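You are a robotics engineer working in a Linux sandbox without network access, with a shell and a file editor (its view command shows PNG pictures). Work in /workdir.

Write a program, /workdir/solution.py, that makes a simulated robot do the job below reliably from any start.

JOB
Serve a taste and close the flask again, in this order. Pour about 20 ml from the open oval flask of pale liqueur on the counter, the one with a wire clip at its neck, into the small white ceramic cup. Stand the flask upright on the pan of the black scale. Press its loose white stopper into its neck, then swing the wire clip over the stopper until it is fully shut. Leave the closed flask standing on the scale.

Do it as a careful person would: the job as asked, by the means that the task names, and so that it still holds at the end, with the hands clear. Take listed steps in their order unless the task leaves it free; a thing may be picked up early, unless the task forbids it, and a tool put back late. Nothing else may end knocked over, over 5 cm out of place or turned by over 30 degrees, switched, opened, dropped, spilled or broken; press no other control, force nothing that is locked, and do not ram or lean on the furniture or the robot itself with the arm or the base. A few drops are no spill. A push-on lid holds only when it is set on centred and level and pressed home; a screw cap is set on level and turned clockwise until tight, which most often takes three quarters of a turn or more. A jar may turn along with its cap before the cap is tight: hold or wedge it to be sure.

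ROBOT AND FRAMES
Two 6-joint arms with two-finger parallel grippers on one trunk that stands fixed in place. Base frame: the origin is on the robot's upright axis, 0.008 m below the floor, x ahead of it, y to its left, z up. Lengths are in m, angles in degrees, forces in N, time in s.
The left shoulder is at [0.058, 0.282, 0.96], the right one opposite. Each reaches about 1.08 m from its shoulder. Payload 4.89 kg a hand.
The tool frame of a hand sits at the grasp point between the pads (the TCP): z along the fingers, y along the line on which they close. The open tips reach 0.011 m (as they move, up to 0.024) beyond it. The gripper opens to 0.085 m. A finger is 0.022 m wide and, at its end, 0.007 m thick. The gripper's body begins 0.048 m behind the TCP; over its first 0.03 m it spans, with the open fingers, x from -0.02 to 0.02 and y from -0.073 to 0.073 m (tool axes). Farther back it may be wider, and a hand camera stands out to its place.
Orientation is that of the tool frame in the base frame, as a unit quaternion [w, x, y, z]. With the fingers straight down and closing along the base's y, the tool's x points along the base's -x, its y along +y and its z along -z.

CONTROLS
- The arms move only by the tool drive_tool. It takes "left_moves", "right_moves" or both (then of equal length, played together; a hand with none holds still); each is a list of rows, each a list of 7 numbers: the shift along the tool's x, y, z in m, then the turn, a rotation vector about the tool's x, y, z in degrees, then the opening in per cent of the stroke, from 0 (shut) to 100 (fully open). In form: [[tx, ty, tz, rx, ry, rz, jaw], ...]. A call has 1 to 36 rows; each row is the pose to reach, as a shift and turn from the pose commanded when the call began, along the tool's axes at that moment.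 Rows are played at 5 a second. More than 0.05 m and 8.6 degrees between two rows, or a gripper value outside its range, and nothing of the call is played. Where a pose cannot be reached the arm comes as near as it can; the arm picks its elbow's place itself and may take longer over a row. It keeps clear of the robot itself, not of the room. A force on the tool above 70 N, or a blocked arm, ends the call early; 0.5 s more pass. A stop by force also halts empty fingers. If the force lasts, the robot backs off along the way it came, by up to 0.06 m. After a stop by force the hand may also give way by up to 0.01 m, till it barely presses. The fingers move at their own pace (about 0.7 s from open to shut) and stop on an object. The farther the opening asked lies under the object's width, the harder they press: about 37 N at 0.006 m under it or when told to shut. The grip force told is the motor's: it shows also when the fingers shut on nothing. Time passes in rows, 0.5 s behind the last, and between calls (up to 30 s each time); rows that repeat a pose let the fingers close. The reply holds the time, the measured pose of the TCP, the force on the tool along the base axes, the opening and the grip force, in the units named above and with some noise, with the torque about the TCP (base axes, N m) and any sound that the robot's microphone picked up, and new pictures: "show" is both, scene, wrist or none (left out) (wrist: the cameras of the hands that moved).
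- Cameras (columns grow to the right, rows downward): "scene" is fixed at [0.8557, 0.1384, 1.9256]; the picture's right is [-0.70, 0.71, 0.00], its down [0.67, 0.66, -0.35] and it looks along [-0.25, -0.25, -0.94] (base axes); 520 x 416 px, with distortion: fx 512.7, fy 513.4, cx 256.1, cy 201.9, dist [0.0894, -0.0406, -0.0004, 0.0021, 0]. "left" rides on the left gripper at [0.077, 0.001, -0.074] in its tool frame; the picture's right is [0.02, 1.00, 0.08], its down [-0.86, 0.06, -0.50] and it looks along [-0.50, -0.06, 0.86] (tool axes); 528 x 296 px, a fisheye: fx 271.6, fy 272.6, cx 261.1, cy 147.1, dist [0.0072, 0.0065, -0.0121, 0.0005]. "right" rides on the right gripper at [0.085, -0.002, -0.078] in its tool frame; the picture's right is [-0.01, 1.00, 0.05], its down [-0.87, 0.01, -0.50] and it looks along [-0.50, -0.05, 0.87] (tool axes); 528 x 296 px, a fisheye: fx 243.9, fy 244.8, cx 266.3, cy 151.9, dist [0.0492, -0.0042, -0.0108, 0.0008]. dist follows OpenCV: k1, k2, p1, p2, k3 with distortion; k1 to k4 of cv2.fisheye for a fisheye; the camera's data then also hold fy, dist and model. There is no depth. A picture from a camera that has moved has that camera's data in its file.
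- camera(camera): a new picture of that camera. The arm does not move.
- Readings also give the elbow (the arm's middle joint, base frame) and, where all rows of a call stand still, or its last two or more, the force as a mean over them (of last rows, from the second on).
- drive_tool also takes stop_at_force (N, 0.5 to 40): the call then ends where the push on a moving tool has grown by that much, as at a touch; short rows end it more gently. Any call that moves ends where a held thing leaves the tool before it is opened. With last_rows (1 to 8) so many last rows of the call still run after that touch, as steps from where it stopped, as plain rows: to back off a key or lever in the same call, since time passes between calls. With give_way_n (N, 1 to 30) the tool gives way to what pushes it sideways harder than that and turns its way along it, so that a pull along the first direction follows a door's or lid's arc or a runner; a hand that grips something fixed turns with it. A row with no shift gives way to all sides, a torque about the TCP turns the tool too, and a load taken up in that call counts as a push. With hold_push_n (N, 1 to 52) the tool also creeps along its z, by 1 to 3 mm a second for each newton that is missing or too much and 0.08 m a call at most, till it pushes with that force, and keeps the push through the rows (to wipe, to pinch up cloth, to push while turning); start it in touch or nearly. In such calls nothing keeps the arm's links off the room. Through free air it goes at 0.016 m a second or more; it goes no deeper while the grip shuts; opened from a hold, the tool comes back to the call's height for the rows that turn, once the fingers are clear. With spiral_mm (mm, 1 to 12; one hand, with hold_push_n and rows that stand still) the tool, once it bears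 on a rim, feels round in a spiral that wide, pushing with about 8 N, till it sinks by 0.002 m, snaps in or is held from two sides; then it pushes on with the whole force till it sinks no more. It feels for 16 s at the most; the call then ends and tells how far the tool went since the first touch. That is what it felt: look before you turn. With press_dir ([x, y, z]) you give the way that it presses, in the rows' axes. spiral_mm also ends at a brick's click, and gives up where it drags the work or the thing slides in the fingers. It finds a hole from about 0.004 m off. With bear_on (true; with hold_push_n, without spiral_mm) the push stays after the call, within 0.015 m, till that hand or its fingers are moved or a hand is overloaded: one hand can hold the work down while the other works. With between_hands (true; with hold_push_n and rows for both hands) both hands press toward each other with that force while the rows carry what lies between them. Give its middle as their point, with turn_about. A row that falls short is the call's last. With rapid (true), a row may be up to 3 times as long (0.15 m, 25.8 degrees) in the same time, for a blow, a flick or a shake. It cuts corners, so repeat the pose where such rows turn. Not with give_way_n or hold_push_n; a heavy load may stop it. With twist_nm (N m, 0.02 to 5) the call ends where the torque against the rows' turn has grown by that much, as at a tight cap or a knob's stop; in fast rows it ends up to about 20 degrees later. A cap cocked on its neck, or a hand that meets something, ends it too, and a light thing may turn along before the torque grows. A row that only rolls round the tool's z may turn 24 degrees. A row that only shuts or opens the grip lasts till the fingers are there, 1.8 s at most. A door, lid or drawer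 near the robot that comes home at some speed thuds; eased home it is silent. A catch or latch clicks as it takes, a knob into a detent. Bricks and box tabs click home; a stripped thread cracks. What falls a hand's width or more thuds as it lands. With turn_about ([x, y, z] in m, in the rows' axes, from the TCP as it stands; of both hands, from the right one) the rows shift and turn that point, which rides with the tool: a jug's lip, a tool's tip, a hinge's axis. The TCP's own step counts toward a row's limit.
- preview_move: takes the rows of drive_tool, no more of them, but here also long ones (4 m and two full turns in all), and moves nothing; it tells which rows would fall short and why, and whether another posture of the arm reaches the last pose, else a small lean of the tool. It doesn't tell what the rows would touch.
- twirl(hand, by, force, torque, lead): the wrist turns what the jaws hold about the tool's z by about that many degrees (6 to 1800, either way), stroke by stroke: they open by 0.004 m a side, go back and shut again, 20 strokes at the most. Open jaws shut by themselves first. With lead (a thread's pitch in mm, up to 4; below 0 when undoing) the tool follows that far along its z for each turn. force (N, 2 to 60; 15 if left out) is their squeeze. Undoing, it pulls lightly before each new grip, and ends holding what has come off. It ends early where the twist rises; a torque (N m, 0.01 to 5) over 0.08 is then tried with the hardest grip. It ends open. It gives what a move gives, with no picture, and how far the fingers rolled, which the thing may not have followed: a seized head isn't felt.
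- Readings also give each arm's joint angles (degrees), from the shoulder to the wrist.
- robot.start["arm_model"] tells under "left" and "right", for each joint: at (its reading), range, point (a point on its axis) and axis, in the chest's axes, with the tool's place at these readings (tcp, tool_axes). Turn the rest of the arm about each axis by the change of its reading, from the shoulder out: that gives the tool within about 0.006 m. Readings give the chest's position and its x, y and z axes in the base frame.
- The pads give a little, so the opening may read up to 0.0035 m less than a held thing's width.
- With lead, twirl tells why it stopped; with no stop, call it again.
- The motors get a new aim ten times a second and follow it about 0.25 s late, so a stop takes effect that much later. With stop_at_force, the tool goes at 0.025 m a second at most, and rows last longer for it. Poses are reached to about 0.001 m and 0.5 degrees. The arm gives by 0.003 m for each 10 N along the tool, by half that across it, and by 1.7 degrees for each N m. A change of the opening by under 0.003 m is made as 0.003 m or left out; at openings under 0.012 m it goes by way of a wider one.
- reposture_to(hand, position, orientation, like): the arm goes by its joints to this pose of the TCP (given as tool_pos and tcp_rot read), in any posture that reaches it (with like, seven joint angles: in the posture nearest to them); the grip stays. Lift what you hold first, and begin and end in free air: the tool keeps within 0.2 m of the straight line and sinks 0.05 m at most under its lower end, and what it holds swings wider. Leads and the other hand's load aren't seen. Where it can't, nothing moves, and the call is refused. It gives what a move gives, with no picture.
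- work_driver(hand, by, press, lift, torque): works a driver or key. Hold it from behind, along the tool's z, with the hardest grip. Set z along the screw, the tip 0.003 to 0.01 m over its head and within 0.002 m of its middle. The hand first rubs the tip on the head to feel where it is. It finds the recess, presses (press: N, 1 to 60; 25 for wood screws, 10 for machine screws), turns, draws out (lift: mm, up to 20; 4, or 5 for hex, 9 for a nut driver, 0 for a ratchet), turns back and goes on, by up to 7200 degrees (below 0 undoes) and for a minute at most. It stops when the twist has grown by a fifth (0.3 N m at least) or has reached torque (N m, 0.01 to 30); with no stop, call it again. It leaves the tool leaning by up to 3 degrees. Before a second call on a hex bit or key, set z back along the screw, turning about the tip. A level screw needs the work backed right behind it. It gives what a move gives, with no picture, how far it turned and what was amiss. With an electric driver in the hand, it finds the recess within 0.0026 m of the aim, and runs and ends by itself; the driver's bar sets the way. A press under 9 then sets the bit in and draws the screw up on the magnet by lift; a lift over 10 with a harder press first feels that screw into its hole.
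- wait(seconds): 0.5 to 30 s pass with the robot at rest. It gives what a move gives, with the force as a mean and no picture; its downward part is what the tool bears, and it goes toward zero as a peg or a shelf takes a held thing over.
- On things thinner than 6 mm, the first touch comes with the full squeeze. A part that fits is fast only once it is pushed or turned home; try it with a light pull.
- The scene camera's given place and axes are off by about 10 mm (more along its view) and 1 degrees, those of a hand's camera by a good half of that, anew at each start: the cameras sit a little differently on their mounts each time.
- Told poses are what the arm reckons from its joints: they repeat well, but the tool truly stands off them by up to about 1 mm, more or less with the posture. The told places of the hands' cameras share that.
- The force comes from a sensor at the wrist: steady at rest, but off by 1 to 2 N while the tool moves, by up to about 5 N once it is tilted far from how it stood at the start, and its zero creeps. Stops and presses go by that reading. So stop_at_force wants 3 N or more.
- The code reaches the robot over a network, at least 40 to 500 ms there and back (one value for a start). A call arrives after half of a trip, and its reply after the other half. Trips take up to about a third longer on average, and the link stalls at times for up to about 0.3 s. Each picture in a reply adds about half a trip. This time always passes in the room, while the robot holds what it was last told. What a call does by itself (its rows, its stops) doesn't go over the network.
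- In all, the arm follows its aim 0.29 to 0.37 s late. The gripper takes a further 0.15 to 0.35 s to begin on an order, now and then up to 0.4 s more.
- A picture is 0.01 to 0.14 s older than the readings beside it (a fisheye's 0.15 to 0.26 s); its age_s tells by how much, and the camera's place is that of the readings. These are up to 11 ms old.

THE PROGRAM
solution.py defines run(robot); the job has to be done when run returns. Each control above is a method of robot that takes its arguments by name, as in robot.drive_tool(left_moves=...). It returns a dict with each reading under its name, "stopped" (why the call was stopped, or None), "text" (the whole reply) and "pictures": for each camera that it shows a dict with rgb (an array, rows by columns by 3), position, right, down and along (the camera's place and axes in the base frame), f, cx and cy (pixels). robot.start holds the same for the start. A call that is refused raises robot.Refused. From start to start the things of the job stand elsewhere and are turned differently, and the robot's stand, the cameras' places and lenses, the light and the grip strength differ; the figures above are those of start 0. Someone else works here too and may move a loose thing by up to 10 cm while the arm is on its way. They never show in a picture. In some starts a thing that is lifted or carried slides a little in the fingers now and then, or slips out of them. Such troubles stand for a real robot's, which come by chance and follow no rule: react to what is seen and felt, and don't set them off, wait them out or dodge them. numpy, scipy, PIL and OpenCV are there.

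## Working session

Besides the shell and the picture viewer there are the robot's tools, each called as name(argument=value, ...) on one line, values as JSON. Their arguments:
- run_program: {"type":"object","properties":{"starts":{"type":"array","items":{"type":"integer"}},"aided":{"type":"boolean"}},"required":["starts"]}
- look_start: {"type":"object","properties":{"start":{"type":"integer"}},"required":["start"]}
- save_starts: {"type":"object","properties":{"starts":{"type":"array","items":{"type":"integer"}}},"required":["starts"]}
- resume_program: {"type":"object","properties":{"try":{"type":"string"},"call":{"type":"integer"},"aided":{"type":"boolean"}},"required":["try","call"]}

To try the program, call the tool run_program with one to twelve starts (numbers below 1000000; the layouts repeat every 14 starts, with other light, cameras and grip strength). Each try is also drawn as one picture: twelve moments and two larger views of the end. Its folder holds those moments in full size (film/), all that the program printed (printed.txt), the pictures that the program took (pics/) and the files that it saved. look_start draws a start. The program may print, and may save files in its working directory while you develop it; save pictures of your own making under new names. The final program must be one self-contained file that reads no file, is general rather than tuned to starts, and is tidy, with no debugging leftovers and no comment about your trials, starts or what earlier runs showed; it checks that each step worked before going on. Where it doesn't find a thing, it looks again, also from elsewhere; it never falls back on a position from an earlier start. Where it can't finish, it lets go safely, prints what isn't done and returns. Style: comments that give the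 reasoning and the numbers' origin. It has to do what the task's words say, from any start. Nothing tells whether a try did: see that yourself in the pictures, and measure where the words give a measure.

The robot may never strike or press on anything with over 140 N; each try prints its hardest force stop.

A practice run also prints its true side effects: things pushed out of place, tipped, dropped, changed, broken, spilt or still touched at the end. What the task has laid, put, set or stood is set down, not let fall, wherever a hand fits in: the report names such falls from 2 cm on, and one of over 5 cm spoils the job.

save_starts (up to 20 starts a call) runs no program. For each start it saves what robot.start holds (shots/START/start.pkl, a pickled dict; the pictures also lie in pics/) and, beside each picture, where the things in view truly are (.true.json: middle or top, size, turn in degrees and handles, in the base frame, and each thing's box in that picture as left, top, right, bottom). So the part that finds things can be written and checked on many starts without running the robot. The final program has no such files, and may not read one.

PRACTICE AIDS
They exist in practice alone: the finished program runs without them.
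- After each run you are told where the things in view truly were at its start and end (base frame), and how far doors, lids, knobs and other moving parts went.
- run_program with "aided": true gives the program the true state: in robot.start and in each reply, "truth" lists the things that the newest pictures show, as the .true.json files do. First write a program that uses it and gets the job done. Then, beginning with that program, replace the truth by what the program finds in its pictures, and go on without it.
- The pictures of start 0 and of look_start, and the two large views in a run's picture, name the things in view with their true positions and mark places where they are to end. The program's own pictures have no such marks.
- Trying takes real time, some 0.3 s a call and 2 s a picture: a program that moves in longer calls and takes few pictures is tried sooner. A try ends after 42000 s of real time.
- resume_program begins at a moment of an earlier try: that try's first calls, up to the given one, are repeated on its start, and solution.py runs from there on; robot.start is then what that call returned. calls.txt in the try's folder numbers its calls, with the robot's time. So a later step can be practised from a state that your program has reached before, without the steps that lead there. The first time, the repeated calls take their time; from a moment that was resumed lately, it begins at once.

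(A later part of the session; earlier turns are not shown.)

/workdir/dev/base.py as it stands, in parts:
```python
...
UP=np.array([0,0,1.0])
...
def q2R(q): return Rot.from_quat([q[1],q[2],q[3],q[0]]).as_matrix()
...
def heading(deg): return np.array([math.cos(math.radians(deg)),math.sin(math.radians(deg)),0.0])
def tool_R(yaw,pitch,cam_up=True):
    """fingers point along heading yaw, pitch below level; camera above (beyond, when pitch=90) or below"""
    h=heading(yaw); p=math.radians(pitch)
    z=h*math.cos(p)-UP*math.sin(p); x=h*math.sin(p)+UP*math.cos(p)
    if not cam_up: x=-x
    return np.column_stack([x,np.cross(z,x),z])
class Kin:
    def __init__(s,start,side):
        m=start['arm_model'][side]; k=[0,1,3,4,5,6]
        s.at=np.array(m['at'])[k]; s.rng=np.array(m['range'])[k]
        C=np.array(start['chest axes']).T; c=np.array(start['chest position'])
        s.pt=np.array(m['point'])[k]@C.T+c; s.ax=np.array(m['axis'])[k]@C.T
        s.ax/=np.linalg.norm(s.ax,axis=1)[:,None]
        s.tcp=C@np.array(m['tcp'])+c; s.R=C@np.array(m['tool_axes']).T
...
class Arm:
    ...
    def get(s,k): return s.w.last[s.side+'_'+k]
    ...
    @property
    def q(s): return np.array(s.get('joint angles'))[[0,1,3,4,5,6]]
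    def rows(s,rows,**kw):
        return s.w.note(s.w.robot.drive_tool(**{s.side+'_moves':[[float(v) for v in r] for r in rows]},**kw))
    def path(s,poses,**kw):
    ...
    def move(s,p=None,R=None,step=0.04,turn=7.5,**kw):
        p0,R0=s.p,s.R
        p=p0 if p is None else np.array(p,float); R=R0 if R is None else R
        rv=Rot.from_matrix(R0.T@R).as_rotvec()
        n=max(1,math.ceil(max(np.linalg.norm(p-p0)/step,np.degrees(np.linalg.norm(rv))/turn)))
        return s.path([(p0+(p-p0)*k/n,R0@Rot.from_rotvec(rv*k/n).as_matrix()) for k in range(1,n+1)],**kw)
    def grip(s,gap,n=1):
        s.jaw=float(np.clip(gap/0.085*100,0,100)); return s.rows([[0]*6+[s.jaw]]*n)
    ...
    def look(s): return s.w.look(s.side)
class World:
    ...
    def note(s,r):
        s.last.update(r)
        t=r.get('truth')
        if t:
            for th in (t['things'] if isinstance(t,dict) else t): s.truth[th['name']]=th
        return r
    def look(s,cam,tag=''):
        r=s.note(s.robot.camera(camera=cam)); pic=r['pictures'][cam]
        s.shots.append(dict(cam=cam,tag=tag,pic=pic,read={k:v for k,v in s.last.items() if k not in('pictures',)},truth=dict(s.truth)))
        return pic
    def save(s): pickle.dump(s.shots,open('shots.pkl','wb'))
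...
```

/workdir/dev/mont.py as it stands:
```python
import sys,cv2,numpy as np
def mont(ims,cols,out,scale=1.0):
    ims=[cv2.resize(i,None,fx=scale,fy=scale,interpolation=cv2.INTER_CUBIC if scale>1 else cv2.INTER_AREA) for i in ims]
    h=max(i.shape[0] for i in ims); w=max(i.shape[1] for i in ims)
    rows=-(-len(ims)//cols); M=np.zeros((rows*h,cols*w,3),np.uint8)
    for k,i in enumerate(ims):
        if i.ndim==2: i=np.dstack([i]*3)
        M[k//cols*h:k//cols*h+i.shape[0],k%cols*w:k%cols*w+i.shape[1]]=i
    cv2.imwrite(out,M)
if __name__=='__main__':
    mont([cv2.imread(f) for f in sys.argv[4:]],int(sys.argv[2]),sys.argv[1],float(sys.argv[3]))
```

```bash
cd /workdir; python3 - <<'EOF'
import pickle
for r in ['009','011']:
  S=pickle.load(open(f'runs/{r}_start0/shots.pkl','rb'))
  print([(s['truth']['wire clip']['now'],s['truth']['bottle stopper']['yaw'],s['truth']['bottle stopper']['tilt']) for s in S])
EOF
cat > dev/e7.py <<'EOF'
def snd(r): return [l for l in r['text'].split('\n') if not any(l.startswith(k) for k in('left','right','chest','time'))]
def run(robot):
    w=World(robot); L=w.L; Rt=w.Rt; w.note(robot.wait(seconds=0.5)); L.jaw=0
    try:
        d=heading(49); top=np.array([0.8455,-0.117,1.069]); RL=tool_R(-41,0)
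        L.grip(0.06,3); L.move(top-heading(-41)*0.03-UP*0.04,RL,step=0.01); L.move(top-heading(-41)*0.0-UP*0.04,tool_R(-41,-20),step=0.01); L.look()
        L.move(top-UP*0.053,RL,step=0.01); L.grip(0.03,3); L.grip(0,3); L.look(); print(L.get('finger_gap'),w.truth['large clip top flask'])
        R=tool_R(49,60); Rt.grip(0.0255,3); print(Rt.get('finger_gap'))
        Rt.move(top+UP*0.08-d*0.04,R)
        tip=R[:,2]*0.022+R[:,0]*0.011
        p=top+UP*0.000-d*0.008-tip
        Rt.move(p-d*0.01,R,step=0.01); Rt.move(p,R); Rt.look()
        r=w.note(robot.wait(seconds=0.5)); f0=np.array(r['right_mean force']); l0=np.array(r['left_mean force'])
        for a in range(28):
            r=Rt.rows([list(R.T@(d*0.002))+[0,0,0,Rt.jaw]]*3); f=np.array(r['right_mean force'])-f0
            if a%6==0: L.look()
            print(a,np.round((Rt.p+tip-top)@d*1000,1),np.round((Rt.p+tip-top)[2]*1000,1),'along %.1f up %.1f'%(f@d,f[2]),np.round(L.get('force')-l0,1),L.get('finger_gap'),snd(r),w.truth['wire clip']['now'],w.truth['large clip top flask']['tilt'],r.get('heard'))
            if np.linalg.norm(f)>55 or r.get('heard'): break
        Rt.look(); L.look()
        Rt.move(p,R,step=0.004); Rt.move(Rt.p+UP*0.04,R); Rt.look(); print(w.truth['large clip top flask'],w.truth['wire clip'])
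    finally: w.save()
EOF
cat dev/base.py dev/e7.py > solution.py
```

```text
[(85.0, -115.0, 0), (85.0, -116.0, 0), (58.8, -115.0, 0), (27.6, -115.0, 0), (22.1, -115.0, 0), (16.3, -115.0, 1), (10.6, -115.0, 0), (5.5, -115.0, 1), (5.3, -115.0, 1), (5.2, -115.0, 2), (5.6, -115.0, 1), (5.4, -115.0, 1), (5.2, -115.0, 2), (5.6, -115.0, 0)]
[(5.6, -115.0, 1), (5.6, -115.0, 1), (5.5, -115.0, 1), (5.1, -115.0, 3), (4.8, -115.0, 4), (4.7, -115.0, 7), (4.7, -115.0, 11), (4.6, -115.0, 12), (4.6, -115.0, 12), (5.6, -116.0, 5)]
```

resume_program(try="runs/009_start0", call=110, aided=true)

```text
start 0: the program ran to its end; ended at 201 s after 53 calls; force stops 0; side effects: stock clip is still touched; picture: runs/012_start0/film.png
truly, at the start (base frame, m): large clip top flask middle [0.786, 0.139, 0.949], turned 13.0 degrees; ceramic tasting cup middle [0.643, 0.173, 0.887], turned -179.0 degrees; kitchen scale pan top [0.863, -0.131, 0.876], turned -88.0 degrees; wire clip middle [0.792, 0.114, 1.016], turned to 85.0 degrees (shut 0.0, open 85.0)
truly, at the end (base frame, m): large clip top flask middle [0.842, -0.119, 0.968], turned -41.0 degrees; ceramic tasting cup middle [0.643, 0.173, 0.887], turned -179.0 degrees; kitchen scale pan top [0.863, -0.131, 0.876], turned -88.0 degrees; wire clip middle [0.845, -0.117, 1.058], turned to 5.6 degrees (shut 0.0, open 85.0); bottle stopper middle [0.846, -0.115, 1.061], turned -116.0 degrees; kitchen scale middle [0.845, -0.132, 0.867], turned -88.0 degrees; kitchen scale tare button middle [0.761, -0.19, 0.877], slid to -0.0 (shut 0.0, open 0.002); funnel middle [0.916, -0.333, 0.921], turned -2.0 degrees; ink pad middle [1.104, -0.013, 0.866], turned -73.0 degrees; certificate card middle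 [0.964, 0.113, 0.858], its own corners [[0.92, 0.173, 0.858], [0.933, 0.046, 0.858], [1.008, 0.054, 0.858], [0.995, 0.181, 0.858]], 100% lying open; measuring jug middle [1.099, -0.375, 0.931], turned 115.0 degrees; screw cap middle [0.996, -0.469, 1.018], turned -122.0 degrees; rubber stamp middle [1.114, 0.124, 0.897], turned -84.0 degrees; empty refill bottle middle [0.996, -0.469, 0.941], turned -122.0 degrees; lemon sweets bag middle [1.231, -0.235, 0.971], turned -101.0 degrees; certificate card middle [0.939, 0.253, 0.858], its own corners [[0.906, 0.319, 0.858], [0.897, 0.192, 0.858], [0.973, 0.187, 0.858], [0.982, 0.313, 0.858]], 100% lying open
truly, parts that move: wire clip turns from 0 (shut) to 85 (open) degrees: 85 at the start, 3.7 to 85 on the way, 5.6 at the end; kitchen scale tare button slides from 0 (shut) to 2 (open) mm: -0 at the start, -0 to -0 on the way, -0 at the end
0.0257 {'name': 'large clip top flask', 'centre': [0.844, -0.117, 0.967], 'size': [0.071, 0.034, 0.182], 'yaw': -40.0, 'tilt': 0, 'foot_top_z': [0.876, 1.058]}
0.0251
0 -6.3 0.1 along -0.0 up -0.1 [-0.   0.2 -0. ] 0.0257 [] 5.6 0 None
1 -4.8 0.5 along -2.6 up 0.2 [1.6 2.9 0.1] 0.0257 [] 5.5 1 None
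2 -3.2 0.9 along -5.2 up 0.2 [4.1 3.9 0.9] 0.0257 [] 5.3 1 None
3 -2.2 0.5 along -7.0 up 1.4 [4.9 5.2 0.6] 0.0257 [] 5.2 1 None
4 -0.3 0.7 along -8.6 up 2.0 [6.5 6.8 1.4] 0.0257 [] 5.2 2 None
5 0.9 1.0 along -9.8 up 2.0 [7.7 8.2 1.2] 0.0257 [] 5.1 2 None
6 2.8 1.1 along -11.6 up 2.0 [ 8.8 10.   2. ] 0.0257 [] 5.0 3 None
7 4.2 1.3 along -13.4 up 1.6 [10.9  9.9  2.2] 0.0257 [] 4.9 3 None
8 5.2 1.0 along -15.3 up 1.4 [11.2 11.1  2.1] 0.0257 [] 4.8 3 None
9 6.9 1.2 along -18.2 up 1.9 [13.  13.5  1.7] 0.0257 [] 4.6 4 None
10 8.6 1.2 along -20.5 up 2.2 [14.9 15.1  1.6] 0.0257 [] 4.5 4 None
11 9.6 1.5 along -22.1 up 2.3 [16.2 15.9  1.6] 0.0257 [] 4.4 5 None
12 11.2 1.4 along -24.1 up 2.0 [18.1 17.1  2. ] 0.0257 [] 4.3 5 None
13 12.4 1.4 along -25.5 up 3.4 [19.1 18.2  1.8] 0.0257 [] 4.2 5 None
14 13.8 1.3 along -27.7 up 1.8 [21.  19.6  1.7] 0.0257 [] 4.1 6 None
15 15.3 1.1 along -29.8 up 3.5 [22.7 20.9  1.6] 0.0259 [] 4.0 6 None
16 16.7 1.3 along -31.2 up 3.2 [23.6 22.9  1.8] 0.0259 [] 3.9 7 None
17 19.1 0.9 along -29.8 up 2.3 [22.6 21.2  0.5] 0.0275 [] 4.0 10 None
18 21.3 0.4 along -30.4 up 2.0 [23.5 21.1 -0.6] 0.0284 [] 4.0 12 None
19 23.0 -0.5 along -30.5 up 1.3 [24.6 20.4 -0.1] 0.0292 [] 4.0 13 None
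20 25.1 -0.6 along -31.7 up 0.1 [25.  21.5 -0.3] 0.03 [] 3.9 15 None
21 26.3 -0.7 along -33.3 up 0.1 [26.1 22.8 -0.3] 0.03 [] 3.8 15 None
22 27.4 -0.5 along -35.5 up 0.2 [27.2 24.2 -0.3] 0.03 [] 3.7 15 None
23 30.1 -0.9 along -33.8 up 0.6 [24.9 23.2 -0.3] 0.0321 [] 3.9 18 None
24 31.2 -0.7 along -34.4 up 0.8 [25.5 24.  -0.4] 0.0324 [] 3.9 19 None
25 33.3 -0.6 along -35.4 up 0.5 [25.7 25.3 -0.5] 0.0332 [] 3.9 21 None
26 35.4 -0.9 along -36.4 up 0.8 [26.9 25.  -0.4] 0.034 [] 3.8 22 None
27 36.6 -0.6 along -37.2 up 0.2 [26.7 26.3 -0.1] 0.0348 [] 3.8 23 None
{'name': 'large clip top flask', 'centre': [0.842, -0.119, 0.968], 'size': [0.071, 0.034, 0.182], 'yaw': -41.0, 'tilt': 3, 'foot_top_z': [0.876, 1.06]} {'name': 'wire clip', 'centre': [0.845, -0.118, 1.058], 'handles': [[0.844, -0.118, 1.073]], 'moves': 'turns', 'axis': [0.75, -0.66, 0.0], 'pivot': [0.845, -0.117, 1.033], 'now': 5.6, 'shut_open': [0.0, 85.0]}
```

```bash
cd /workdir; python3 - <<'EOF'
import sys,glob,cv2,pickle; sys.path.insert(0,'dev')
from mont import mont
S=pickle.load(open('runs/012_start0/shots.pkl','rb'))
mont([s['pic']['rgb'][:,120:400,::-1] for s in [S[i] for i in (0,1,4,5)]],4,'pics/a.png',1.7)
EOF
cat > dev/e6.py <<'EOF'
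def snd(r): return [l for l in r['text'].split('\n') if not any(l.startswith(k) for k in('left','right','chest','time'))]
def run(robot):
    w=World(robot); L=w.L; Rt=w.Rt; w.note(robot.wait(seconds=0.5)); L.jaw=0
    try:
        R=tool_R(49,60); Rt.grip(0.042,3); piv=np.array([0.845,-0.117,1.032]); d=-heading(49)
        def at(a): return piv+0.0405*(d*math.sin(math.radians(a))+UP*math.cos(math.radians(a)))-R[:,2]*0.014
        Rt.move(at(85)+UP*0.08,R); Rt.move(at(85),R,step=0.01); Rt.move(at(85),R); Rt.look()
        r=w.note(robot.wait(seconds=0.5)); f0=np.array(r['right_mean force']); l0=np.array(r['left_mean force'])
        Rt.grip(0,3); print(Rt.get('finger_gap'),Rt.get('force')-f0); print(w.truth['wire clip'])
        prev=85
        for a in list(range(80,10,-10))+list(range(12,-13,-3)):
            r=Rt.rows([list(R.T@(at(a)-at(prev)))+[0,0,0,0]]*3); f=np.array(r['right_mean force'])-f0; prev=a
            print(a,np.round((Rt.p-at(a))*1000,1),'along %.1f up %.1f'%(f@d,f[2]),np.round(L.get('force')-l0,1),Rt.get('finger_gap'),snd(r),w.truth['wire clip']['now'],w.truth['large clip top flask']['tilt'],r.get('heard'))
            if np.linalg.norm(f)>25: break
    finally: w.save()
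EOF
cat dev/base.py dev/e6.py > solution.py
```

```text
(no output)
```

View /workdir/pics/a.png

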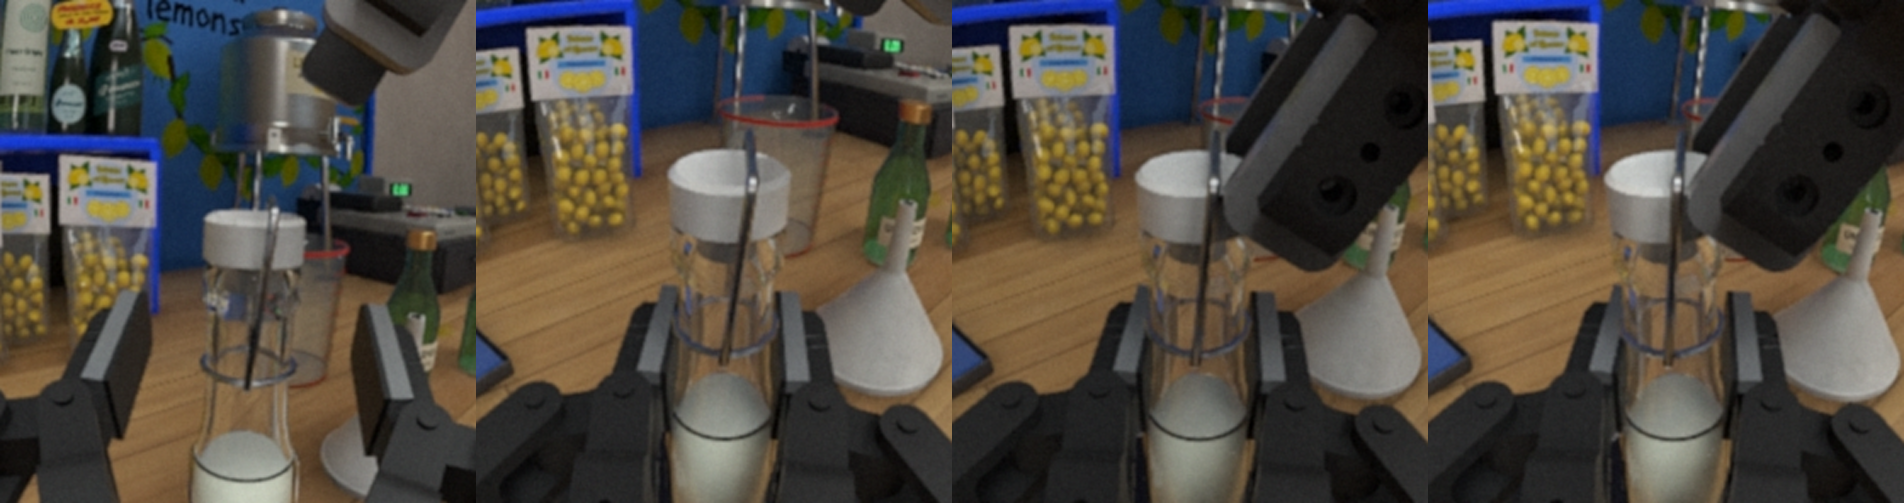

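resume_program(try="runs/007_start0", call=15, aided=true)

```text
start 0: the program ran to its end; ended at 64 s after 24 calls; force stops 0; side effects: stock clip is still touched; stock clip clip is still touched; picture: runs/013_start0/film.png
truly, at the start (base frame, m): large clip top flask middle [0.786, 0.139, 0.949], turned 13.0 degrees; ceramic tasting cup middle [0.643, 0.173, 0.887], turned -179.0 degrees; kitchen scale pan top [0.863, -0.131, 0.876], turned -88.0 degrees; wire clip middle [0.792, 0.114, 1.016], turned to 85.0 degrees (shut 0.0, open 85.0)
truly, at the end (base frame, m): large clip top flask middle [0.85, -0.111, 0.97], turned -40.0 degrees; ceramic tasting cup middle [0.643, 0.173, 0.887], turned -179.0 degrees; wire clip middle [0.852, -0.108, 1.061], turned to 5.0 degrees (shut 0.0, open 85.0); kitchen scale middle [0.845, -0.132, 0.867], turned -88.0 degrees; kitchen scale tare button middle [0.761, -0.19, 0.877], slid to -0.0 (shut 0.0, open 0.002); bottle stopper middle [0.789, 0.075, 0.867], turned -105.0 degrees; funnel middle [0.916, -0.333, 0.921], turned -2.0 degrees; certificate card middle [0.964, 0.113, 0.858], its own corners [[0.92, 0.173, 0.858], [0.933, 0.046, 0.858], [1.008, 0.054, 0.858], [0.995, 0.181, 0.858]], 100% lying open; ink pad middle [1.104, -0.013, 0.866], turned -73.0 degrees; rubber stamp middle [1.114, 0.124, 0.897], turned -84.0 degrees; measuring jug middle [1.099, -0.375, 0.931], turned 115.0 degrees; screw cap middle [0.996, -0.469, 1.018], turned -122.0 degrees; certificate card middle [0.939, 0.253, 0.858], its own corners [[0.906, 0.319, 0.858], [0.897, 0.192, 0.858], [0.973, 0.187, 0.858], [0.982, 0.313, 0.858]], 100% lying open; empty refill bottle middle [0.996, -0.469, 0.941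], turned -122.0 degrees; lemon sweets bag middle [1.231, -0.235, 0.971], turned -101.0 degrees; lemon sweets bag middle [1.272, -0.07, 0.961], turned -87.0 degrees
truly, parts that move: wire clip turns from 0 (shut) to 85 (open) degrees: 85 at the start, 5 to 85 on the way, 5 at the end; kitchen scale tare button slides from 0 (shut) to 2 (open) mm: -0 at the start, -0 to -0 on the way, -0 at the end
0.0327 [ 1.11 -0.84  0.27]
{'name': 'wire clip', 'centre': [0.827, -0.136, 1.034], 'handles': [[0.818, -0.147, 1.036]], 'moves': 'turns', 'axis': [0.76, -0.65, 0.0], 'pivot': [0.844, -0.117, 1.032], 'now': 85.0, 'shut_open': [0.0, 85.0]}
80 [-0.1 -0.1 -1.2] along 2.1 up -4.1 [0.1 1.8 2.1] 0.0327 [] 83.6 0 None
70 [-0.3 -0.1 -0.6] along 2.3 up -4.3 [-0.4  1.7  1.6] 0.0327 [] 69.1 0 None
60 [-0.3  0.2 -0.1] along 1.4 up -5.0 [ 0.5 -0.   2.8] 0.0327 [] 55.9 0 None
50 [-0.4  0.3 -0.7] along 1.0 up -5.7 [0.1 0.2 3.3] 0.0324 [] 44.6 1 None
40 [-0.3  0.  -0.8] along 0.8 up -7.5 [-0.2 -0.5  4.4] 0.0324 [] 33.2 1 None
30 [-0.5  0.1 -0.8] along 0.9 up -8.6 [ 0.2 -0.7  6.4] 0.0324 [] 22.4 1 None
20 [-0.9  0.1 -1.2] along 2.7 up -9.2 [0.5 0.9 7.6] 0.0324 [] 13.1 1 None
12 [-0.8 -0.2 -1.3] along 3.6 up -10.4 [1.2 1.8 9.1] 0.0324 [] 5.5 1 None
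9 [-1.  -0.5 -1.6] along 5.7 up -10.7 [2.6 2.9 9. ] 0.0324 [] 5.4 1 None
6 [-1.6 -1.  -1.5] along 7.2 up -11.0 [3.6 4.6 9.5] 0.0324 [] 5.4 1 None
3 [-1.4 -1.5 -1.6] along 9.2 up -10.9 [6.  5.3 9. ] 0.0324 [] 5.3 1 None
0 [-2.  -1.8 -2. ] along 10.1 up -10.7 [6.1 6.3 8.3] 0.0324 [] 5.2 2 None
-3 [-2.4 -2.1 -2.1] along 11.6 up -10.7 [6.5 7.7 8.4] 0.0324 [] 5.2 2 None
-6 [-2.1 -2.2 -1.5] along 13.1 up -10.7 [7.8 8.9 7.7] 0.0324 [] 5.1 3 None
-9 [-2.4 -2.6 -1.1] along 14.5 up -10.9 [8.6 9.9 8.2] 0.0324 [] 5.1 4 None
-12 [-2.6 -3.1 -1. ] along 15.9 up -10.2 [10.  10.5  7.4] 0.0324 [] 5.0 4 None
```

```bash
cd /workdir; cat > dev/e7.py <<'EOF'
def snd(r): return [l for l in r['text'].split('\n') if not any(l.startswith(k) for k in('left','right','chest','time'))]
def run(robot):
    w=World(robot); L=w.L; Rt=w.Rt; w.note(robot.wait(seconds=0.5)); L.jaw=0
    try:
        d=heading(49); top=np.array([0.8455,-0.117,1.069]); RL=tool_R(-41,0)
        L.grip(0.06,3); Rt.move(Rt.p+UP*0.03-d*0.03)
        L.move(top-UP*0.023-RL[:,2]*0.01,RL,step=0.01); L.grip(0.03,3); L.grip(0,3); L.look(); print(L.get('finger_gap'),w.truth['large clip top flask'])
        R=tool_R(49,65); Rt.grip(0.0255,3); print(Rt.get('finger_gap'))
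        Rt.move(top+UP*0.05-d*0.08,R)
        tip=R[:,2]*0.022+R[:,0]*0.011
        p=top+UP*0.002-d*0.008-tip
        Rt.move(p-d*0.03,R,step=0.01); Rt.move(p,R,step=0.005,stop_at_force=5); L.look()
        r=w.note(robot.wait(seconds=0.5)); f0=np.array(r['right_mean force']); l0=np.array(r['left_mean force'])
        for a in range(28):
            r=w.note(robot.drive_tool(right_moves=[list(R.T@(d*0.0015))+[0,0,0,Rt.jaw]]*3,left_moves=[list(RL.T@(-d*0.0015))+[0,0,0,0]]*3)); f=np.array(r['right_mean force'])-f0
            if a%6==0: L.look()
            print(a,np.round((Rt.p+tip-top)@d*1000,1),np.round((Rt.p+tip-top)[2]*1000,1),np.round((L.p-top)@d*1000,1),'along %.1f up %.1f'%(f@d,f[2]),np.round(L.get('force')-l0,1),L.get('finger_gap'),snd(r),w.truth['wire clip']['now'],w.truth['large clip top flask']['tilt'],r.get('heard'))
            if np.linalg.norm(f)>60 or r.get('heard'): break
        Rt.look(); L.look()
        n=a+1
        r=w.note(robot.drive_tool(right_moves=[list(R.T@(-d*0.0015*k))+[0,0,0,Rt.jaw] for k in range(1,n+1)],left_moves=[list(RL.T@(d*0.0015*k))+[0,0,0,0] for k in range(1,n+1)]))
        Rt.move(Rt.p-d*0.05,R,step=0.01); Rt.look(); print(w.truth['large clip top flask'],w.truth['wire clip'])
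    finally: w.save()
EOF
cat dev/base.py dev/e7.py > solution.py
```

```text
(no output)
```

resume_program(try="runs/009_start0", call=110, aided=true)

```text
start 0: the program ran to its end; ended at 182 s after 34 calls; force stops 0; side effects: stock clip is still touched; picture: runs/014_start0/film.png
truly, at the start (base frame, m): large clip top flask middle [0.786, 0.139, 0.949], turned 13.0 degrees; ceramic tasting cup middle [0.643, 0.173, 0.887], turned -179.0 degrees; kitchen scale pan top [0.863, -0.131, 0.876], turned -88.0 degrees; wire clip middle [0.792, 0.114, 1.016], turned to 85.0 degrees (shut 0.0, open 85.0)
truly, at the end (base frame, m): large clip top flask middle [0.842, -0.119, 0.968], turned -42.0 degrees; wire clip middle [0.845, -0.116, 1.058], turned to -0.0 degrees (shut 0.0, open 85.0); bottle stopper middle [0.845, -0.116, 1.061], turned -117.0 degrees; kitchen scale middle [0.845, -0.132, 0.867], turned -88.0 degrees; kitchen scale tare button middle [0.761, -0.19, 0.877], slid to -0.0 (shut 0.0, open 0.002); funnel middle [0.916, -0.333, 0.921], turned -2.0 degrees; certificate card middle [0.964, 0.113, 0.858], its own corners [[0.92, 0.173, 0.858], [0.933, 0.046, 0.858], [1.008, 0.054, 0.858], [0.995, 0.181, 0.858]], 100% lying open; ink pad middle [1.104, -0.013, 0.866], turned -73.0 degrees; screw cap middle [0.996, -0.469, 1.018], turned -122.0 degrees; empty refill bottle middle [0.996, -0.469, 0.941], turned -122.0 degrees; measuring jug middle [1.099, -0.375, 0.931], turned 115.0 degrees; rubber stamp middle [1.114, 0.124, 0.897], turned -84.0 degrees; certificate card middle [0.939, 0.253, 0.858], its own corners [[0.906, 0.319, 0.858], [0.897, 0.192, 0.858], [0.973, 0.187, 0.858], [0.982, 0.313, 0.858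]], 100% lying open; lemon sweets bag middle [1.231, -0.235, 0.971], turned -101.0 degrees; screw cap middle [0.947, -0.577, 1.018], turned -88.0 degrees
truly, parts that move: wire clip turns from 0 (shut) to 85 (open) degrees: 85 at the start, -0 to 85 on the way, -0 at the end; kitchen scale tare button slides from 0 (shut) to 2 (open) mm: -0 at the start, -0 to -0 on the way, -0 at the end
0.0224 {'name': 'large clip top flask', 'centre': [0.844, -0.117, 0.967], 'size': [0.071, 0.034, 0.182], 'yaw': -40.0, 'tilt': 0, 'foot_top_z': [0.876, 1.058]}
0.0251
0 -7.4 1.9 0.0 along -1.8 up 0.5 [1.5 2.2 0.5] 0.0224 [] 5.5 0 None
1 -6.3 1.8 0.5 along -5.1 up 0.7 [4.  3.4 0.4] 0.0224 [] 5.4 0 None
2 -6.2 1.9 0.3 along -7.8 up 0.8 [6.2 5.2 0.6] 0.0224 [] 5.2 1 None
3 -5.3 2.0 0.6 along -12.1 up 0.7 [10.1  8.5  0.4] 0.0224 [] 4.9 1 None
4 -5.0 2.2 1.0 along -14.6 up 0.6 [10.4 11.4  0.4] 0.0224 [] 4.8 1 None
5 -4.1 2.5 1.1 along -18.5 up 1.5 [14.  13.8  0.3] 0.0224 [] 4.6 2 None
6 -4.0 2.6 0.7 along -21.5 up 1.6 [16.1 15.6  0.4] 0.0224 [] 4.4 2 None
7 -3.1 2.9 0.9 along -25.0 up 1.7 [18.8 17.2  1. ] 0.0224 [] 4.2 3 None
8 -2.6 3.0 0.8 along -27.9 up 1.6 [22.6 18.5  1. ] 0.0224 [] 4.0 3 None
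9 -1.7 3.2 1.1 along -31.9 up 1.1 [23.6 21.6  0.8] 0.0227 [] 3.8 4 None
10 -1.5 3.3 0.8 along -35.2 up 1.0 [25.8 24.   0.7] 0.0227 [] 3.6 4 None
11 -0.3 3.2 1.2 along -38.5 up 1.0 [29.1 26.2  0.8] 0.0227 [] 3.4 5 None
12 0.1 3.0 -0.5 along -38.3 up 1.0 [28.7 26.8  0.6] 0.0227 ['heard: click'] -0.0 5 click
{'name': 'large clip top flask', 'centre': [0.842, -0.119, 0.968], 'size': [0.071, 0.034, 0.182], 'yaw': -42.0, 'tilt': 2, 'foot_top_z': [0.876, 1.059]} {'name': 'wire clip', 'centre': [0.845, -0.116, 1.058], 'handles': [[0.845, -0.116, 1.073]], 'moves': 'turns', 'axis': [0.74, -0.67, 0.0], 'pivot': [0.844, -0.117, 1.033], 'now': -0.0, 'shut_open': [0.0, 85.0]}
```

save_starts(starts=[1400,1401,1402,1403,1404,1405,1406,1407,1408,1409,1410,1411,1412,1413,500001,500002,777777,999998,123456,654321])

```text
shots/1400: start.pkl, pics/000_scene.true.json, pics/000_right.true.json, pics/000_left.true.json
shots/1401: start.pkl, pics/000_scene.true.json, pics/000_right.true.json, pics/000_left.true.json
shots/1402: start.pkl, pics/000_scene.true.json, pics/000_right.true.json, pics/000_left.true.json
shots/1403: start.pkl, pics/000_scene.true.json, pics/000_right.true.json, pics/000_left.true.json
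shots/1404: start.pkl, pics/000_scene.true.json, pics/000_right.true.json, pics/000_left.true.json
shots/1405: start.pkl, pics/000_scene.true.json, pics/000_right.true.json, pics/000_left.true.json
shots/1406: start.pkl, pics/000_scene.true.json, pics/000_right.true.json, pics/000_left.true.json
shots/1407: start.pkl, pics/000_scene.true.json, pics/000_right.true.json, pics/000_left.true.json
shots/1408: start.pkl, pics/000_scene.true.json, pics/000_right.true.json, pics/000_left.true.json
shots/1409: start.pkl, pics/000_scene.true.json, pics/000_right.true.json, pics/000_left.true.json
shots/1410: start.pkl, pics/000_scene.true.json, pics/000_right.true.json, pics/000_left.true.json
shots/1411: start.pkl, pics/000_scene.true.json, pics/000_right.true.json, pics/000_left.true.json
shots/1412: start.pkl, pics/000_scene.true.json, pics/000_right.true.json, pics/000_left.true.json
shots/1413: start.pkl, pics/000_scene.true.json, pics/000_right.true.json, pics/000_left.true.json
shots/500001: start.pkl, pics/000_scene.true.json, pics/000_right.true.json, pics/000_left.true.json
shots/500002: start.pkl, pics/000_scene.true.json, pics/000_right.true.json, pics/000_left.true.json
shots/777777: start.pkl, pics/000_scene.true.json, pics/000_right.true.json, pics/000_left.true.json
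shots/999998: start.pkl, pics/000_scene.true.json, pics/000_right.true.json, pics/000_left.true.json
shots/123456: start.pkl, pics/000_scene.true.json, pics/000_right.true.json, pics/000_left.true.json
shots/654321: start.pkl, pics/000_scene.true.json, pics/000_right.true.json, pics/000_left.true.json
```

```bash
cd /workdir; python3 - <<'EOF'
import json,pickle,glob,numpy as np,sys
sys.path.insert(0,'dev')
from base import *
for i in sorted(int(x.split('/')[1]) for x in glob.glob('shots/*')):
    if i<1400: continue
    d={}
    for c in ['scene','left','right']:
        for th in json.load(open(f'shots/{i}/pics/000_{c}.true.json'))['things']: d.setdefault(th['name'],th)
    s=pickle.load(open(f'shots/{i}/start.pkl','rb')); f=d['large clip top flask']; c=d['ceramic tasting cup']
    o=[]
    for side in('left','right'):
        R=q2R(s[side+'_tcp_rot']); p=s['pictures'][side]; o+=[np.round(R.T@(p['position']-s[side+'_tool_pos'])*1000).astype(int),np.round(R.T@p['along'],2)]
    print(i,i%14,f['centre'],f['size'],f['yaw'],c['size'],d['wire clip']['now'],*o)
EOF
```

```text
1400 0 [0.786, 0.139, 0.949] [0.071, 0.034, 0.182] 13.0 [0.05, 0.049, 0.058] 85.0 [ 84   2 -76] [-0.38  0.03  0.93] [ 85  -5 -78] [-0.36  0.02  0.93]
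1401 1 [0.665, 0.025, 0.942] [0.071, 0.034, 0.182] -28.0 [0.05, 0.049, 0.058] 85.0 [ 83  -1 -73] [-0.47  0.    0.88] [ 77  -5 -79] [-0.35  0.01  0.94]
1402 2 [0.811, -0.103, 0.949] [0.071, 0.034, 0.182] -110.0 [0.05, 0.049, 0.058] 85.0 [ 85  -5 -79] [-0.35 -0.02  0.94] [ 79   6 -77] [-0.46 -0.06  0.88]
1403 3 [0.867, -0.015, 0.948] [0.071, 0.034, 0.182] -28.0 [0.05, 0.049, 0.058] 85.0 [ 79   0 -78] [-0.43 -0.03  0.9 ] [ 79  -6 -75] [-0.49 -0.06  0.87]
1404 4 [0.856, -0.079, 0.941] [0.071, 0.034, 0.182] 95.0 [0.05, 0.049, 0.058] 85.0 [ 83  -5 -76] [-0.47  0.04  0.88] [ 81  -6 -77] [-0.46 -0.07  0.89]
1405 5 [0.746, 0.111, 0.948] [0.071, 0.034, 0.182] 113.0 [0.05, 0.049, 0.058] 85.0 [ 84   5 -78] [-0.5  -0.03  0.87] [ 76   3 -79] [-0.42 -0.02  0.91]
1406 6 [0.778, 0.259, 0.936] [0.071, 0.034, 0.182] 66.0 [0.05, 0.049, 0.058] 85.0 [ 77  -7 -77] [-0.39 -0.    0.92] [ 80  -3 -76] [-0.38 -0.05  0.92]
1407 7 [0.67, 0.141, 0.947] [0.071, 0.034, 0.182] -82.0 [0.05, 0.049, 0.058] 85.0 [ 86  -3 -80] [-0.38 -0.01  0.92] [ 75  -2 -78] [-0.46 -0.01  0.89]
1408 8 [0.741, 0.13, 0.949] [0.071, 0.034, 0.182] 17.0 [0.05, 0.049, 0.058] 85.0 [ 83  -2 -75] [-0.41 -0.01  0.91] [ 77  -3 -80] [-0.37  0.04  0.93]
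1409 9 [0.775, -0.03, 0.951] [0.071, 0.034, 0.182] -138.0 [0.05, 0.049, 0.058] 85.0 [ 83  -2 -78] [-0.38  0.04  0.92] [ 81  -1 -77] [-0.42 -0.05  0.9 ]
1410 10 [0.764, 0.217, 0.931] [0.071, 0.034, 0.182] 85.0 [0.05, 0.049, 0.058] 85.0 [ 80   6 -77] [-0.48  0.02  0.88] [ 75   4 -73] [-0.47 -0.03  0.88]
1411 11 [0.804, 0.036, 0.949] [0.071, 0.034, 0.182] -66.0 [0.05, 0.049, 0.058] 85.0 [ 82   4 -75] [-0.5  -0.06  0.86] [ 76   5 -75] [-0.5   0.    0.86]
1412 12 [0.596, -0.073, 0.938] [0.071, 0.034, 0.182] -73.0 [0.05, 0.049, 0.058] 85.0 [ 82   4 -76] [-0.47 -0.04  0.88] [ 80  -1 -74] [-0.5  -0.01  0.87]
1413 13 [0.755, 0.12, 0.948] [0.071, 0.034, 0.182] -26.0 [0.05, 0.049, 0.058] 85.0 [ 82  -3 -80] [-0.42  0.04  0.91] [ 80  -4 -75] [-0.45  0.01  0.9 ]
123456 4 [0.856, -0.079, 0.941] [0.071, 0.034, 0.182] 95.0 [0.05, 0.049, 0.058] 85.0 [ 85   4 -78] [-0.5  -0.06  0.86] [ 82  -5 -75] [-0.46  0.01  0.89]
500001 5 [0.746, 0.111, 0.948] [0.071, 0.034, 0.182] 113.0 [0.05, 0.049, 0.058] 85.0 [ 84   3 -76] [-0.36 -0.01  0.93] [ 76   4 -74] [-0.48 -0.04  0.88]
500002 6 [0.778, 0.259, 0.936] [0.071, 0.034, 0.182] 66.0 [0.05, 0.049, 0.058] 85.0 [ 81  -3 -78] [-0.5   0.03  0.86] [ 81   0 -76] [-0.43 -0.01  0.9 ]
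654321 3 [0.867, -0.015, 0.948] [0.071, 0.034, 0.182] -28.0 [0.05, 0.049, 0.058] 85.0 [ 84   3 -75] [-0.38 -0.01  0.92] [ 84  -6 -80] [-0.49  0.01  0.87]
777777 7 [0.67, 0.141, 0.947] [0.071, 0.034, 0.182] -82.0 [0.05, 0.049, 0.058] 85.0 [ 79  -4 -78] [-0.48  0.06  0.87] [ 80  -2 -78] [-0.46 -0.01  0.89]
999998 6 [0.778, 0.259, 0.936] [0.071, 0.034, 0.182] 66.0 [0.05, 0.049, 0.058] 85.0 [ 84  -3 -75] [-0.49  0.02  0.87] [ 79   2 -76] [-0.39  0.05  0.92]
```

```bash
mkdir -p /workdir/src; cd /workdir; cat > src/10_head.py <<'EOF'
"""Serve a 20 ml taste from the clip-top flask, stand the flask on the scale and close it.

1. Both hands photograph the counter. The pictures calibrate the camera mounts, give the
   counter's height and show where flask, cup, stopper, scale and other things stand.
2. One hand rolls the flask over the cup while the other hand's camera reads the level in it.
3. The flask is stood on the pan and let go.
4. The left hand steadies the flask, which tips at a touch. The right hand presses the stopper
   in till it snaps, swings the clip up and presses it home till it clicks.

Lengths are in m, angles in degrees, forces in N. A pose is a 4 x 4 matrix in the base frame.
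"""
import itertools
import math
from types import SimpleNamespace

import cv2
import numpy as np
from scipy import ndimage
from scipy.optimize import least_squares
from scipy.spatial.transform import Rotation

X, Y, UP = np.eye(3)


class Trouble(Exception):
    """A step cannot be done; the text says why."""


# ------------------------------------------------------------------------------------ geometry

def unit(v):
    return v / np.maximum(np.linalg.norm(v, axis=-1, keepdims=True), 1e-12)


def heading(yaw):
    return np.array([math.cos(math.radians(yaw)), math.sin(math.radians(yaw)), 0.0])


def yaw_of(v):
    return math.degrees(math.atan2(v[1], v[0]))


def make_pose(place=(0, 0, 0), rotation=(0, 0, 0)):
    """Pose from a place and a rotation vector in degrees."""
    pose = np.eye(4)
    pose[:3, :3] = cv2.Rodrigues(np.radians(np.asarray(rotation, float)))[0]
    pose[:3, 3] = place
    return pose


def apply(pose, points):
    return np.asarray(points) @ pose[:3, :3].T + pose[:3, 3]


def shifted(pose, by):
    return make_pose(by) @ pose


def step_between(a, b):
    """Shift and rotation vector that lead from pose a to pose b, along a's axes."""
    step = np.linalg.inv(a) @ b
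    return step[:3, 3], Rotation.from_matrix(step[:3, :3]).as_rotvec(degrees=True)


def apart(a, b):
    """Distance and angle between two poses."""
    return tuple(float(np.linalg.norm(v)) for v in step_between(a, b))


def tool_pose(place, yaw, pitch):
    """Fingers towards `yaw` and `pitch` below level, closing level, the camera on top."""
    along = heading(yaw) * math.cos(math.radians(pitch)) - UP * math.sin(math.radians(pitch))
    closing = heading(yaw - 90)
    pose = make_pose(place)
    pose[:3, :3] = np.column_stack([np.cross(closing, along), closing, along])
    return pose


def backed(pose, distance):
    """The tool pose drawn back along its fingers."""
    return pose @ make_pose((0, 0, -distance))


def eased(rows):
    """Shares of a way, soft at both ends, none farther than 1/rows from the one before."""
    count = max(1, math.ceil(rows * math.pi / 2))
    return (1 - np.cos(np.pi * np.arange(1, count + 1) / count)) / 2


def straight(a, b, pace):
    """One pose per row along the line from a to b, at most `pace` (m, degrees) apart."""
    shift, turn = step_between(a, b)
    rows = max(np.linalg.norm(shift) / pace[0], np.linalg.norm(turn) / pace[1])
    return [a @ make_pose(shift * share, turn * share) for share in eased(rows)]


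EOF
cat > src/20_arm.py <<'EOF'
# ---------------------------------------------------------------------------------------- arms

# Links, read off robot.start["arm_model"]: upper arm, forearm, the wrist's offset from the
# arm's plane, the link between the last two joints, and from the last joint to the TCP.
UPPER, FORE, OFFSET, WRIST, HAND = 0.425, 0.392, 0.134, 0.100, 0.242
SHOULDER = np.array([0.06, 0.42, 0.96])          # the left one; the right one is its mirror image
JOINT_LOW = np.array([-170, -95, 2, -66, -170, -175])
JOINT_HIGH = np.array([170, 112, 164, 273, 170, 175])
STROKE = 0.085
TIP = 0.023                                      # finger tips beyond the TCP when nearly shut

# Most that one row moves and turns (the limits are 0.05 m and 8.6 degrees).
BRISK, CALM, SLOW = (0.044, 7.5), (0.022, 4.5), (0.008, 2.5)


def hand_spheres(gap):
    """Spheres (x, y, z, radius) that cover a hand, in its tool frame. The camera's is the last."""
    tip = TIP - 0.012 * (gap / STROKE) ** 2      # the tips draw back as the fingers open
    half = gap / 2
    finger = [(0.005, half + 0.005, tip - 0.007, 0.008), (-0.005, half + 0.005, tip - 0.007, 0.008),
              (0, half + 0.008, tip - 0.02, 0.013), (0, half + 0.01, tip - 0.036, 0.015),
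              (0, half + 0.016, tip - 0.054, 0.02), (0, 0.044 + gap / 10, -0.066, 0.022)]
    body = [(0, 0, -0.082, 0.034), (0, 0, -0.115, 0.042), (0, 0, -0.155, 0.042),
            (0, 0, -0.2, 0.044), (0, 0, -0.24, 0.046), (0, 0, -0.27, 0.046),
            (0.05, 0, -0.11, 0.02), (0.087, 0, -0.092, 0.03)]
    return np.array(finger + [(x, -y, z, r) for x, y, z, r in finger] + body)


def placed(pose, spheres):
    return np.column_stack([apply(pose, spheres[:, :3]), spheres[:, 3]])


def gap_between(a, b):
    """Least distance between two sets of spheres."""
    centres = np.linalg.norm(a[:, None, :3] - b[None, :, :3], axis=2)
    return float((centres - a[:, None, 3] - b[None, :, 3]).min())


class Arm:
    """One arm: its newest readings, its geometry and its plain moves.

    The wrist has two postures. 'Flipped' (fifth joint below 0) keeps the wrist above a level
    hand, as a grip from the side needs; the other one reaches farther with the fingers down.
    """

    def __init__(self, robot, side, readings):
        self.robot, self.side, self.readings = robot, side, readings
        self.sign = 1 if side == "right" else -1
        self.shoulder = SHOULDER * (1, -self.sign, 1)
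        self.opening = STROKE                    # the opening asked for
        self.load = np.zeros((0, 4))             # spheres round what it holds, in the tool frame
        self.heard = ""                          # sounds during its moves, till this is cleared
        # Beside the trunk and short of the counter, at the height where the hands start.
        self.home = tool_pose((0.45, -0.3 * self.sign, 1.22), 35 * self.sign, 45)

    def read(self, name):
        return np.array(self.readings[f"{self.side}_{name}"])

    @property
    def pose(self):
        pose = make_pose(self.read("tool_pos"))
        pose[:3, :3] = Rotation.from_quat(np.roll(self.read("tcp_rot"), -1)).as_matrix()
        return pose

    @property
    def joints(self):
        return np.delete(self.read("joint angles"), 2)      # the third reading is a dummy

    @property
    def flipped(self):
        return bool(self.joints[4] < 0)

    @property
    def gap(self):
        return float(self.read("finger_gap"))

    def solve(self, pose, flipped):
        """Joint angles for a tool pose with the elbow up, or None where it is out of reach."""
        along = pose[:3, 2]
        wrist = pose[:3, 3] - HAND * along - self.shoulder
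        radius = math.hypot(wrist[0], wrist[1])
        if radius < 1.2 * OFFSET:
            return None
        pan = yaw_of(wrist) - math.degrees(math.asin(self.sign * OFFSET / radius))
        ahead, left = heading(pan), heading(pan + 90)
        link = unit(ahead * along[2] - UP * (along @ ahead)) * (1 if flipped else -1)
        far, high = (wrist - WRIST * link) @ ahead, (wrist - WRIST * link)[2]
        cosine = (far ** 2 + high ** 2 - UPPER ** 2 - FORE ** 2) / (2 * UPPER * FORE)
        if abs(cosine) > 1:
            return None
        elbow = math.acos(cosine)
        lift = math.atan2(far, high) - math.atan2(FORE * math.sin(elbow), UPPER + FORE * cosine)
        bend = lift + elbow + math.pi / 2 - math.atan2(link @ ahead, link[2])
        swing = math.acos(np.clip(self.sign * along @ left, -1, 1)) * (-1 if flipped else 1)
        roll = self.sign * math.atan2(link @ pose[:3, 1], -link @ pose[:3, 0])
        joints = np.degrees([math.radians(self.sign * pan), lift, elbow, bend, swing, roll])
        joints[3] = (joints[3] + 76) % 360 - 76              # its range is -66 to 273
        return joints

    def chain(self, joints):
        """Tool pose at these joint angles, and spheres that cover the arm's links."""
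        lift, elbow, bend, swing, roll = np.radians(joints[1:])
        ahead, left = heading(self.sign * joints[0]), heading(self.sign * joints[0] + 90)
        upper, fore, link = (ahead * math.sin(a) + UP * math.cos(a) for a in
                             (lift, lift + elbow, lift + elbow + math.pi / 2 - bend))
        aside = self.sign * OFFSET * left
        knee = self.shoulder + UPPER * upper
        end = knee + FORE * fore
        along = self.sign * left * math.cos(swing) - np.cross(link, left) * math.sin(swing)
        across = -link * math.cos(roll) - self.sign * np.cross(along, link) * math.sin(roll)
        pose = make_pose(end + aside + WRIST * link + HAND * along)
        pose[:3, :3] = np.column_stack([across, np.cross(along, across), along])
        spheres = [(*(knee + aside - 0.1 * k * upper), 0.07) for k in range(3)]
        spheres += [(*(end - 0.065 * k * fore), 0.05) for k in range(7)]
        spheres += [(*(end + share * aside), 0.047) for share in (-0.2, 0.5)]
        spheres += [(*(end + aside + length * link), 0.047) for length in (-0.025, 0.02, 0.06)]
        return pose, np.array(spheres)

    def spheres(self, joints=None, gap=None, load=None):
        """Spheres round links, hand and load; what is left out is taken as it is now."""
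        pose, links = self.chain(self.joints if joints is None else joints)
        carried = [hand_spheres(self.gap if gap is None else gap),
                   self.load if load is None else load]
        return np.vstack([links, placed(pose, np.vstack(carried))])

    @staticmethod
    def leeway(joints):
        """Degrees left to the nearest joint limit, to a straight elbow or a straight wrist."""
        if joints is None:
            return -90.0
        return float(min((joints - JOINT_LOW).min(), (JOINT_HIGH - joints).min(),
                         (joints[2] - 12) / 2, abs(joints[4]) - 8))

    def note(self, reply):
        self.readings.update(reply)
        self.heard += f" {reply.get('heard') or ''}"
        return reply

    def row(self, shift=(0, 0, 0), turn=(0, 0, 0)):
        return [float(v) for v in (*shift, *turn, 100 * self.opening / STROKE)]

    def drive(self, rows, **options):
        return self.note(self.robot.drive_tool(**{f"{self.side}_moves": rows}, **options))

    def follow(self, poses, **options):
        """Play poses as rows. Returns why the move was stopped, or None."""
        for first in range(0, len(poses), 36):
            here = self.pose
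            rows = [self.row(*step_between(here, pose)) for pose in poses[first:first + 36]]
            stopped = self.drive(rows, **options)["stopped"]
            if stopped:
                return stopped
        return None

    def move(self, pose, pace=CALM, **options):
        # The last pose is repeated: the arm lags by 0.37 s and a picture is up to 0.26 s old.
        return self.follow(straight(self.pose, pose, pace) + [pose], **options)

    def nudge(self, by, pace=SLOW, **options):
        return self.move(shifted(self.pose, by), pace, **options)

    def grip(self, opening):
        self.opening = opening
        self.drive([self.row()] * 3)
        return self.gap

    def force(self):
        """The force on the tool at rest, as a mean."""
        self.note(self.robot.wait(seconds=0.6))
        return self.read("mean force")

    def reposture(self, pose, flipped):
        quaternion = np.roll(Rotation.from_matrix(pose[:3, :3]).as_quat(), 1)
        self.note(self.robot.reposture_to(
            hand=self.side, position=pose[:3, 3].tolist(), orientation=quaternion.tolist(),
            like=np.insert(self.solve(pose, flipped), 2, 0).tolist()))


EOF
cat > dev/load.py <<'EOF'
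import glob,sys,pickle,json
sys.path.insert(0,'/workdir/dev')
from mont import mont
for _f in sorted(glob.glob('/workdir/src/*.py')): exec(compile(open(_f).read(),_f,'exec'),globals())
np.set_printoptions(precision=4,suppress=True,linewidth=170)
EOF
python3 - <<'EOF'
import sys; sys.path.insert(0,'dev')
from load import *
S=pickle.load(open('runs/005_start0/shots.pkl','rb'))[:2]+pickle.load(open('runs/014_start0/shots.pkl','rb'))[:1]
for s in S:
  for side in ['left','right']:
    a=Arm(None,side,s['read']); print(a.solve(a.pose,a.flipped)-a.joints, apart(a.chain(a.joints)[0],a.pose))
for side in ['left','right']:
    a=Arm(None,side,{}); print(a.solve(a.home,True),a.solve(a.home,False))
a=Arm(None,'left',{})
for (x,y,z,yaw,pitch,roll) in [(0.56,0.34,1.16,5,38,0),(0.62,0.38,1.14,-45,30,0),(0.66,0.24,1.17,-25,52,-35),(0.66,0.08,1.14,-55,35,0),(0.6,0.02,1.15,-15,42,35),(0.55,0.08,1.13,20,28,0),(0.5,0.2,1.13,-15,22,-20)]:
    p=tool_pose((x,y,z),yaw,pitch)@make_pose(rotation=(0,0,roll)); q=a.solve(p,True); print(np.round(q),a.leeway(q))
EOF
```

```text
[-0.0721 -0.0286  0.162   0.1676  0.1401 -0.1495] (0.0007915700804877051, 0.14140585074402306)
[-0.0409  0.0719 -0.1113 -0.0162  0.0323 -0.0712] (0.0007999979845681502, 0.0759145827539438)
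[-0.002  -0.3998  0.7171  0.4522  0.0628  0.0247] (0.000943059487741153, 0.13132489046579734)
[-0.0306  0.1068 -0.0582 -0.0215  0.0247 -0.0614] (0.001008101358182925, 0.03678422322014153)
[ 0.0011 -0.0142 -0.003   0.0846  0.144   0.0445] (0.0008409671879708551, 0.17407701880753482)
[ 0.037  -0.0112  0.0472  0.0666  0.0534  0.0866] (0.0003542444699797849, 0.06096133506713387)
[-27.3003 -11.5629  93.2171 -73.415  -51.2393 -53.4072] [-27.3003 -38.8185 120.3342 106.4465  51.2393 126.5928]
[-27.3003 -11.5629  93.2171 -73.415  -51.2393 -53.4072] [-27.3003 -38.8185 120.3342 106.4465  51.2393 126.5928]
[ -7.  -5.  94. -39. -88.  -1.] 27.37078670040387
[-33.  15.  86. -59. -32. -67.] 6.714729790856381
[ -2.  21.  59. -64. -74.  13.] 1.682917068281597
[  5.  25.  64. -48. -51. -34.] 18.256133842593556
[  29.   23.   61.  -48. -100.  -26.] 18.029797232289127
[  40.   23.   72.  -41. -140.   39.] 25.10292628733447
[  7. -15. 113. -14. -82.  17.] 50.645891411750235
```

```bash
cd /workdir; sed -i 's/self.home = tool_pose((0.45, -0.3 \* self.sign, 1.22), 35 \* self.sign, 45)/self.home = tool_pose((0.48, -0.32 * self.sign, 1.2), 25 * self.sign, 25)/' src/20_arm.py
python3 - <<'EOF'
# measure the flask's profile on rectified side views (true pose known)
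import sys; sys.path.insert(0,'dev')
from load import *
def proj(pic,P):
    d=(P-pic['position'])@np.column_stack([pic['right'],pic['down'],pic['along']]); r=np.hypot(d[...,0],d[...,1]); t=np.arctan2(r,d[...,2]); k=pic['dist']
    td=t*(1+k[0]*t**2+k[1]*t**4+k[2]*t**6+k[3]*t**8); return np.stack([pic['cx']+pic['f']*td*d[...,0]/r,pic['cy']+pic['fy']*td*d[...,1]/r],-1).astype(np.float32)
S=pickle.load(open('runs/003_start0/shots.pkl','rb')); ims=[]
for s,yaw in [(S[1],13-90),(S[3],13-180),(S[4],13-180)]:
    u,z=np.meshgrid(np.arange(-.05,.05,.00025),np.arange(.2,-.01,-.00025))
    P=np.array([0.786,0.139,0.858])+u[...,None]*heading(yaw)+z[...,None]*UP
    im=cv2.remap(s['pic']['rgb'][...,::-1].copy(),proj(s['pic'],P),None,cv2.INTER_CUBIC)
    for k in range(0,21,2): cv2.line(im,(0,800-40*k),(14,800-40*k),(0,0,255)); cv2.putText(im,str(k*10),(15,805-40*k),0,0.4,(0,0,255))
    for k in range(-4,5):
        for j in range(21): cv2.circle(im,(200+40*k,800-40*j),1,(0,0,255),-1)
    ims.append(im)
mont(ims,3,'pics/a.png')
EOF
```

```text
(no output)
```

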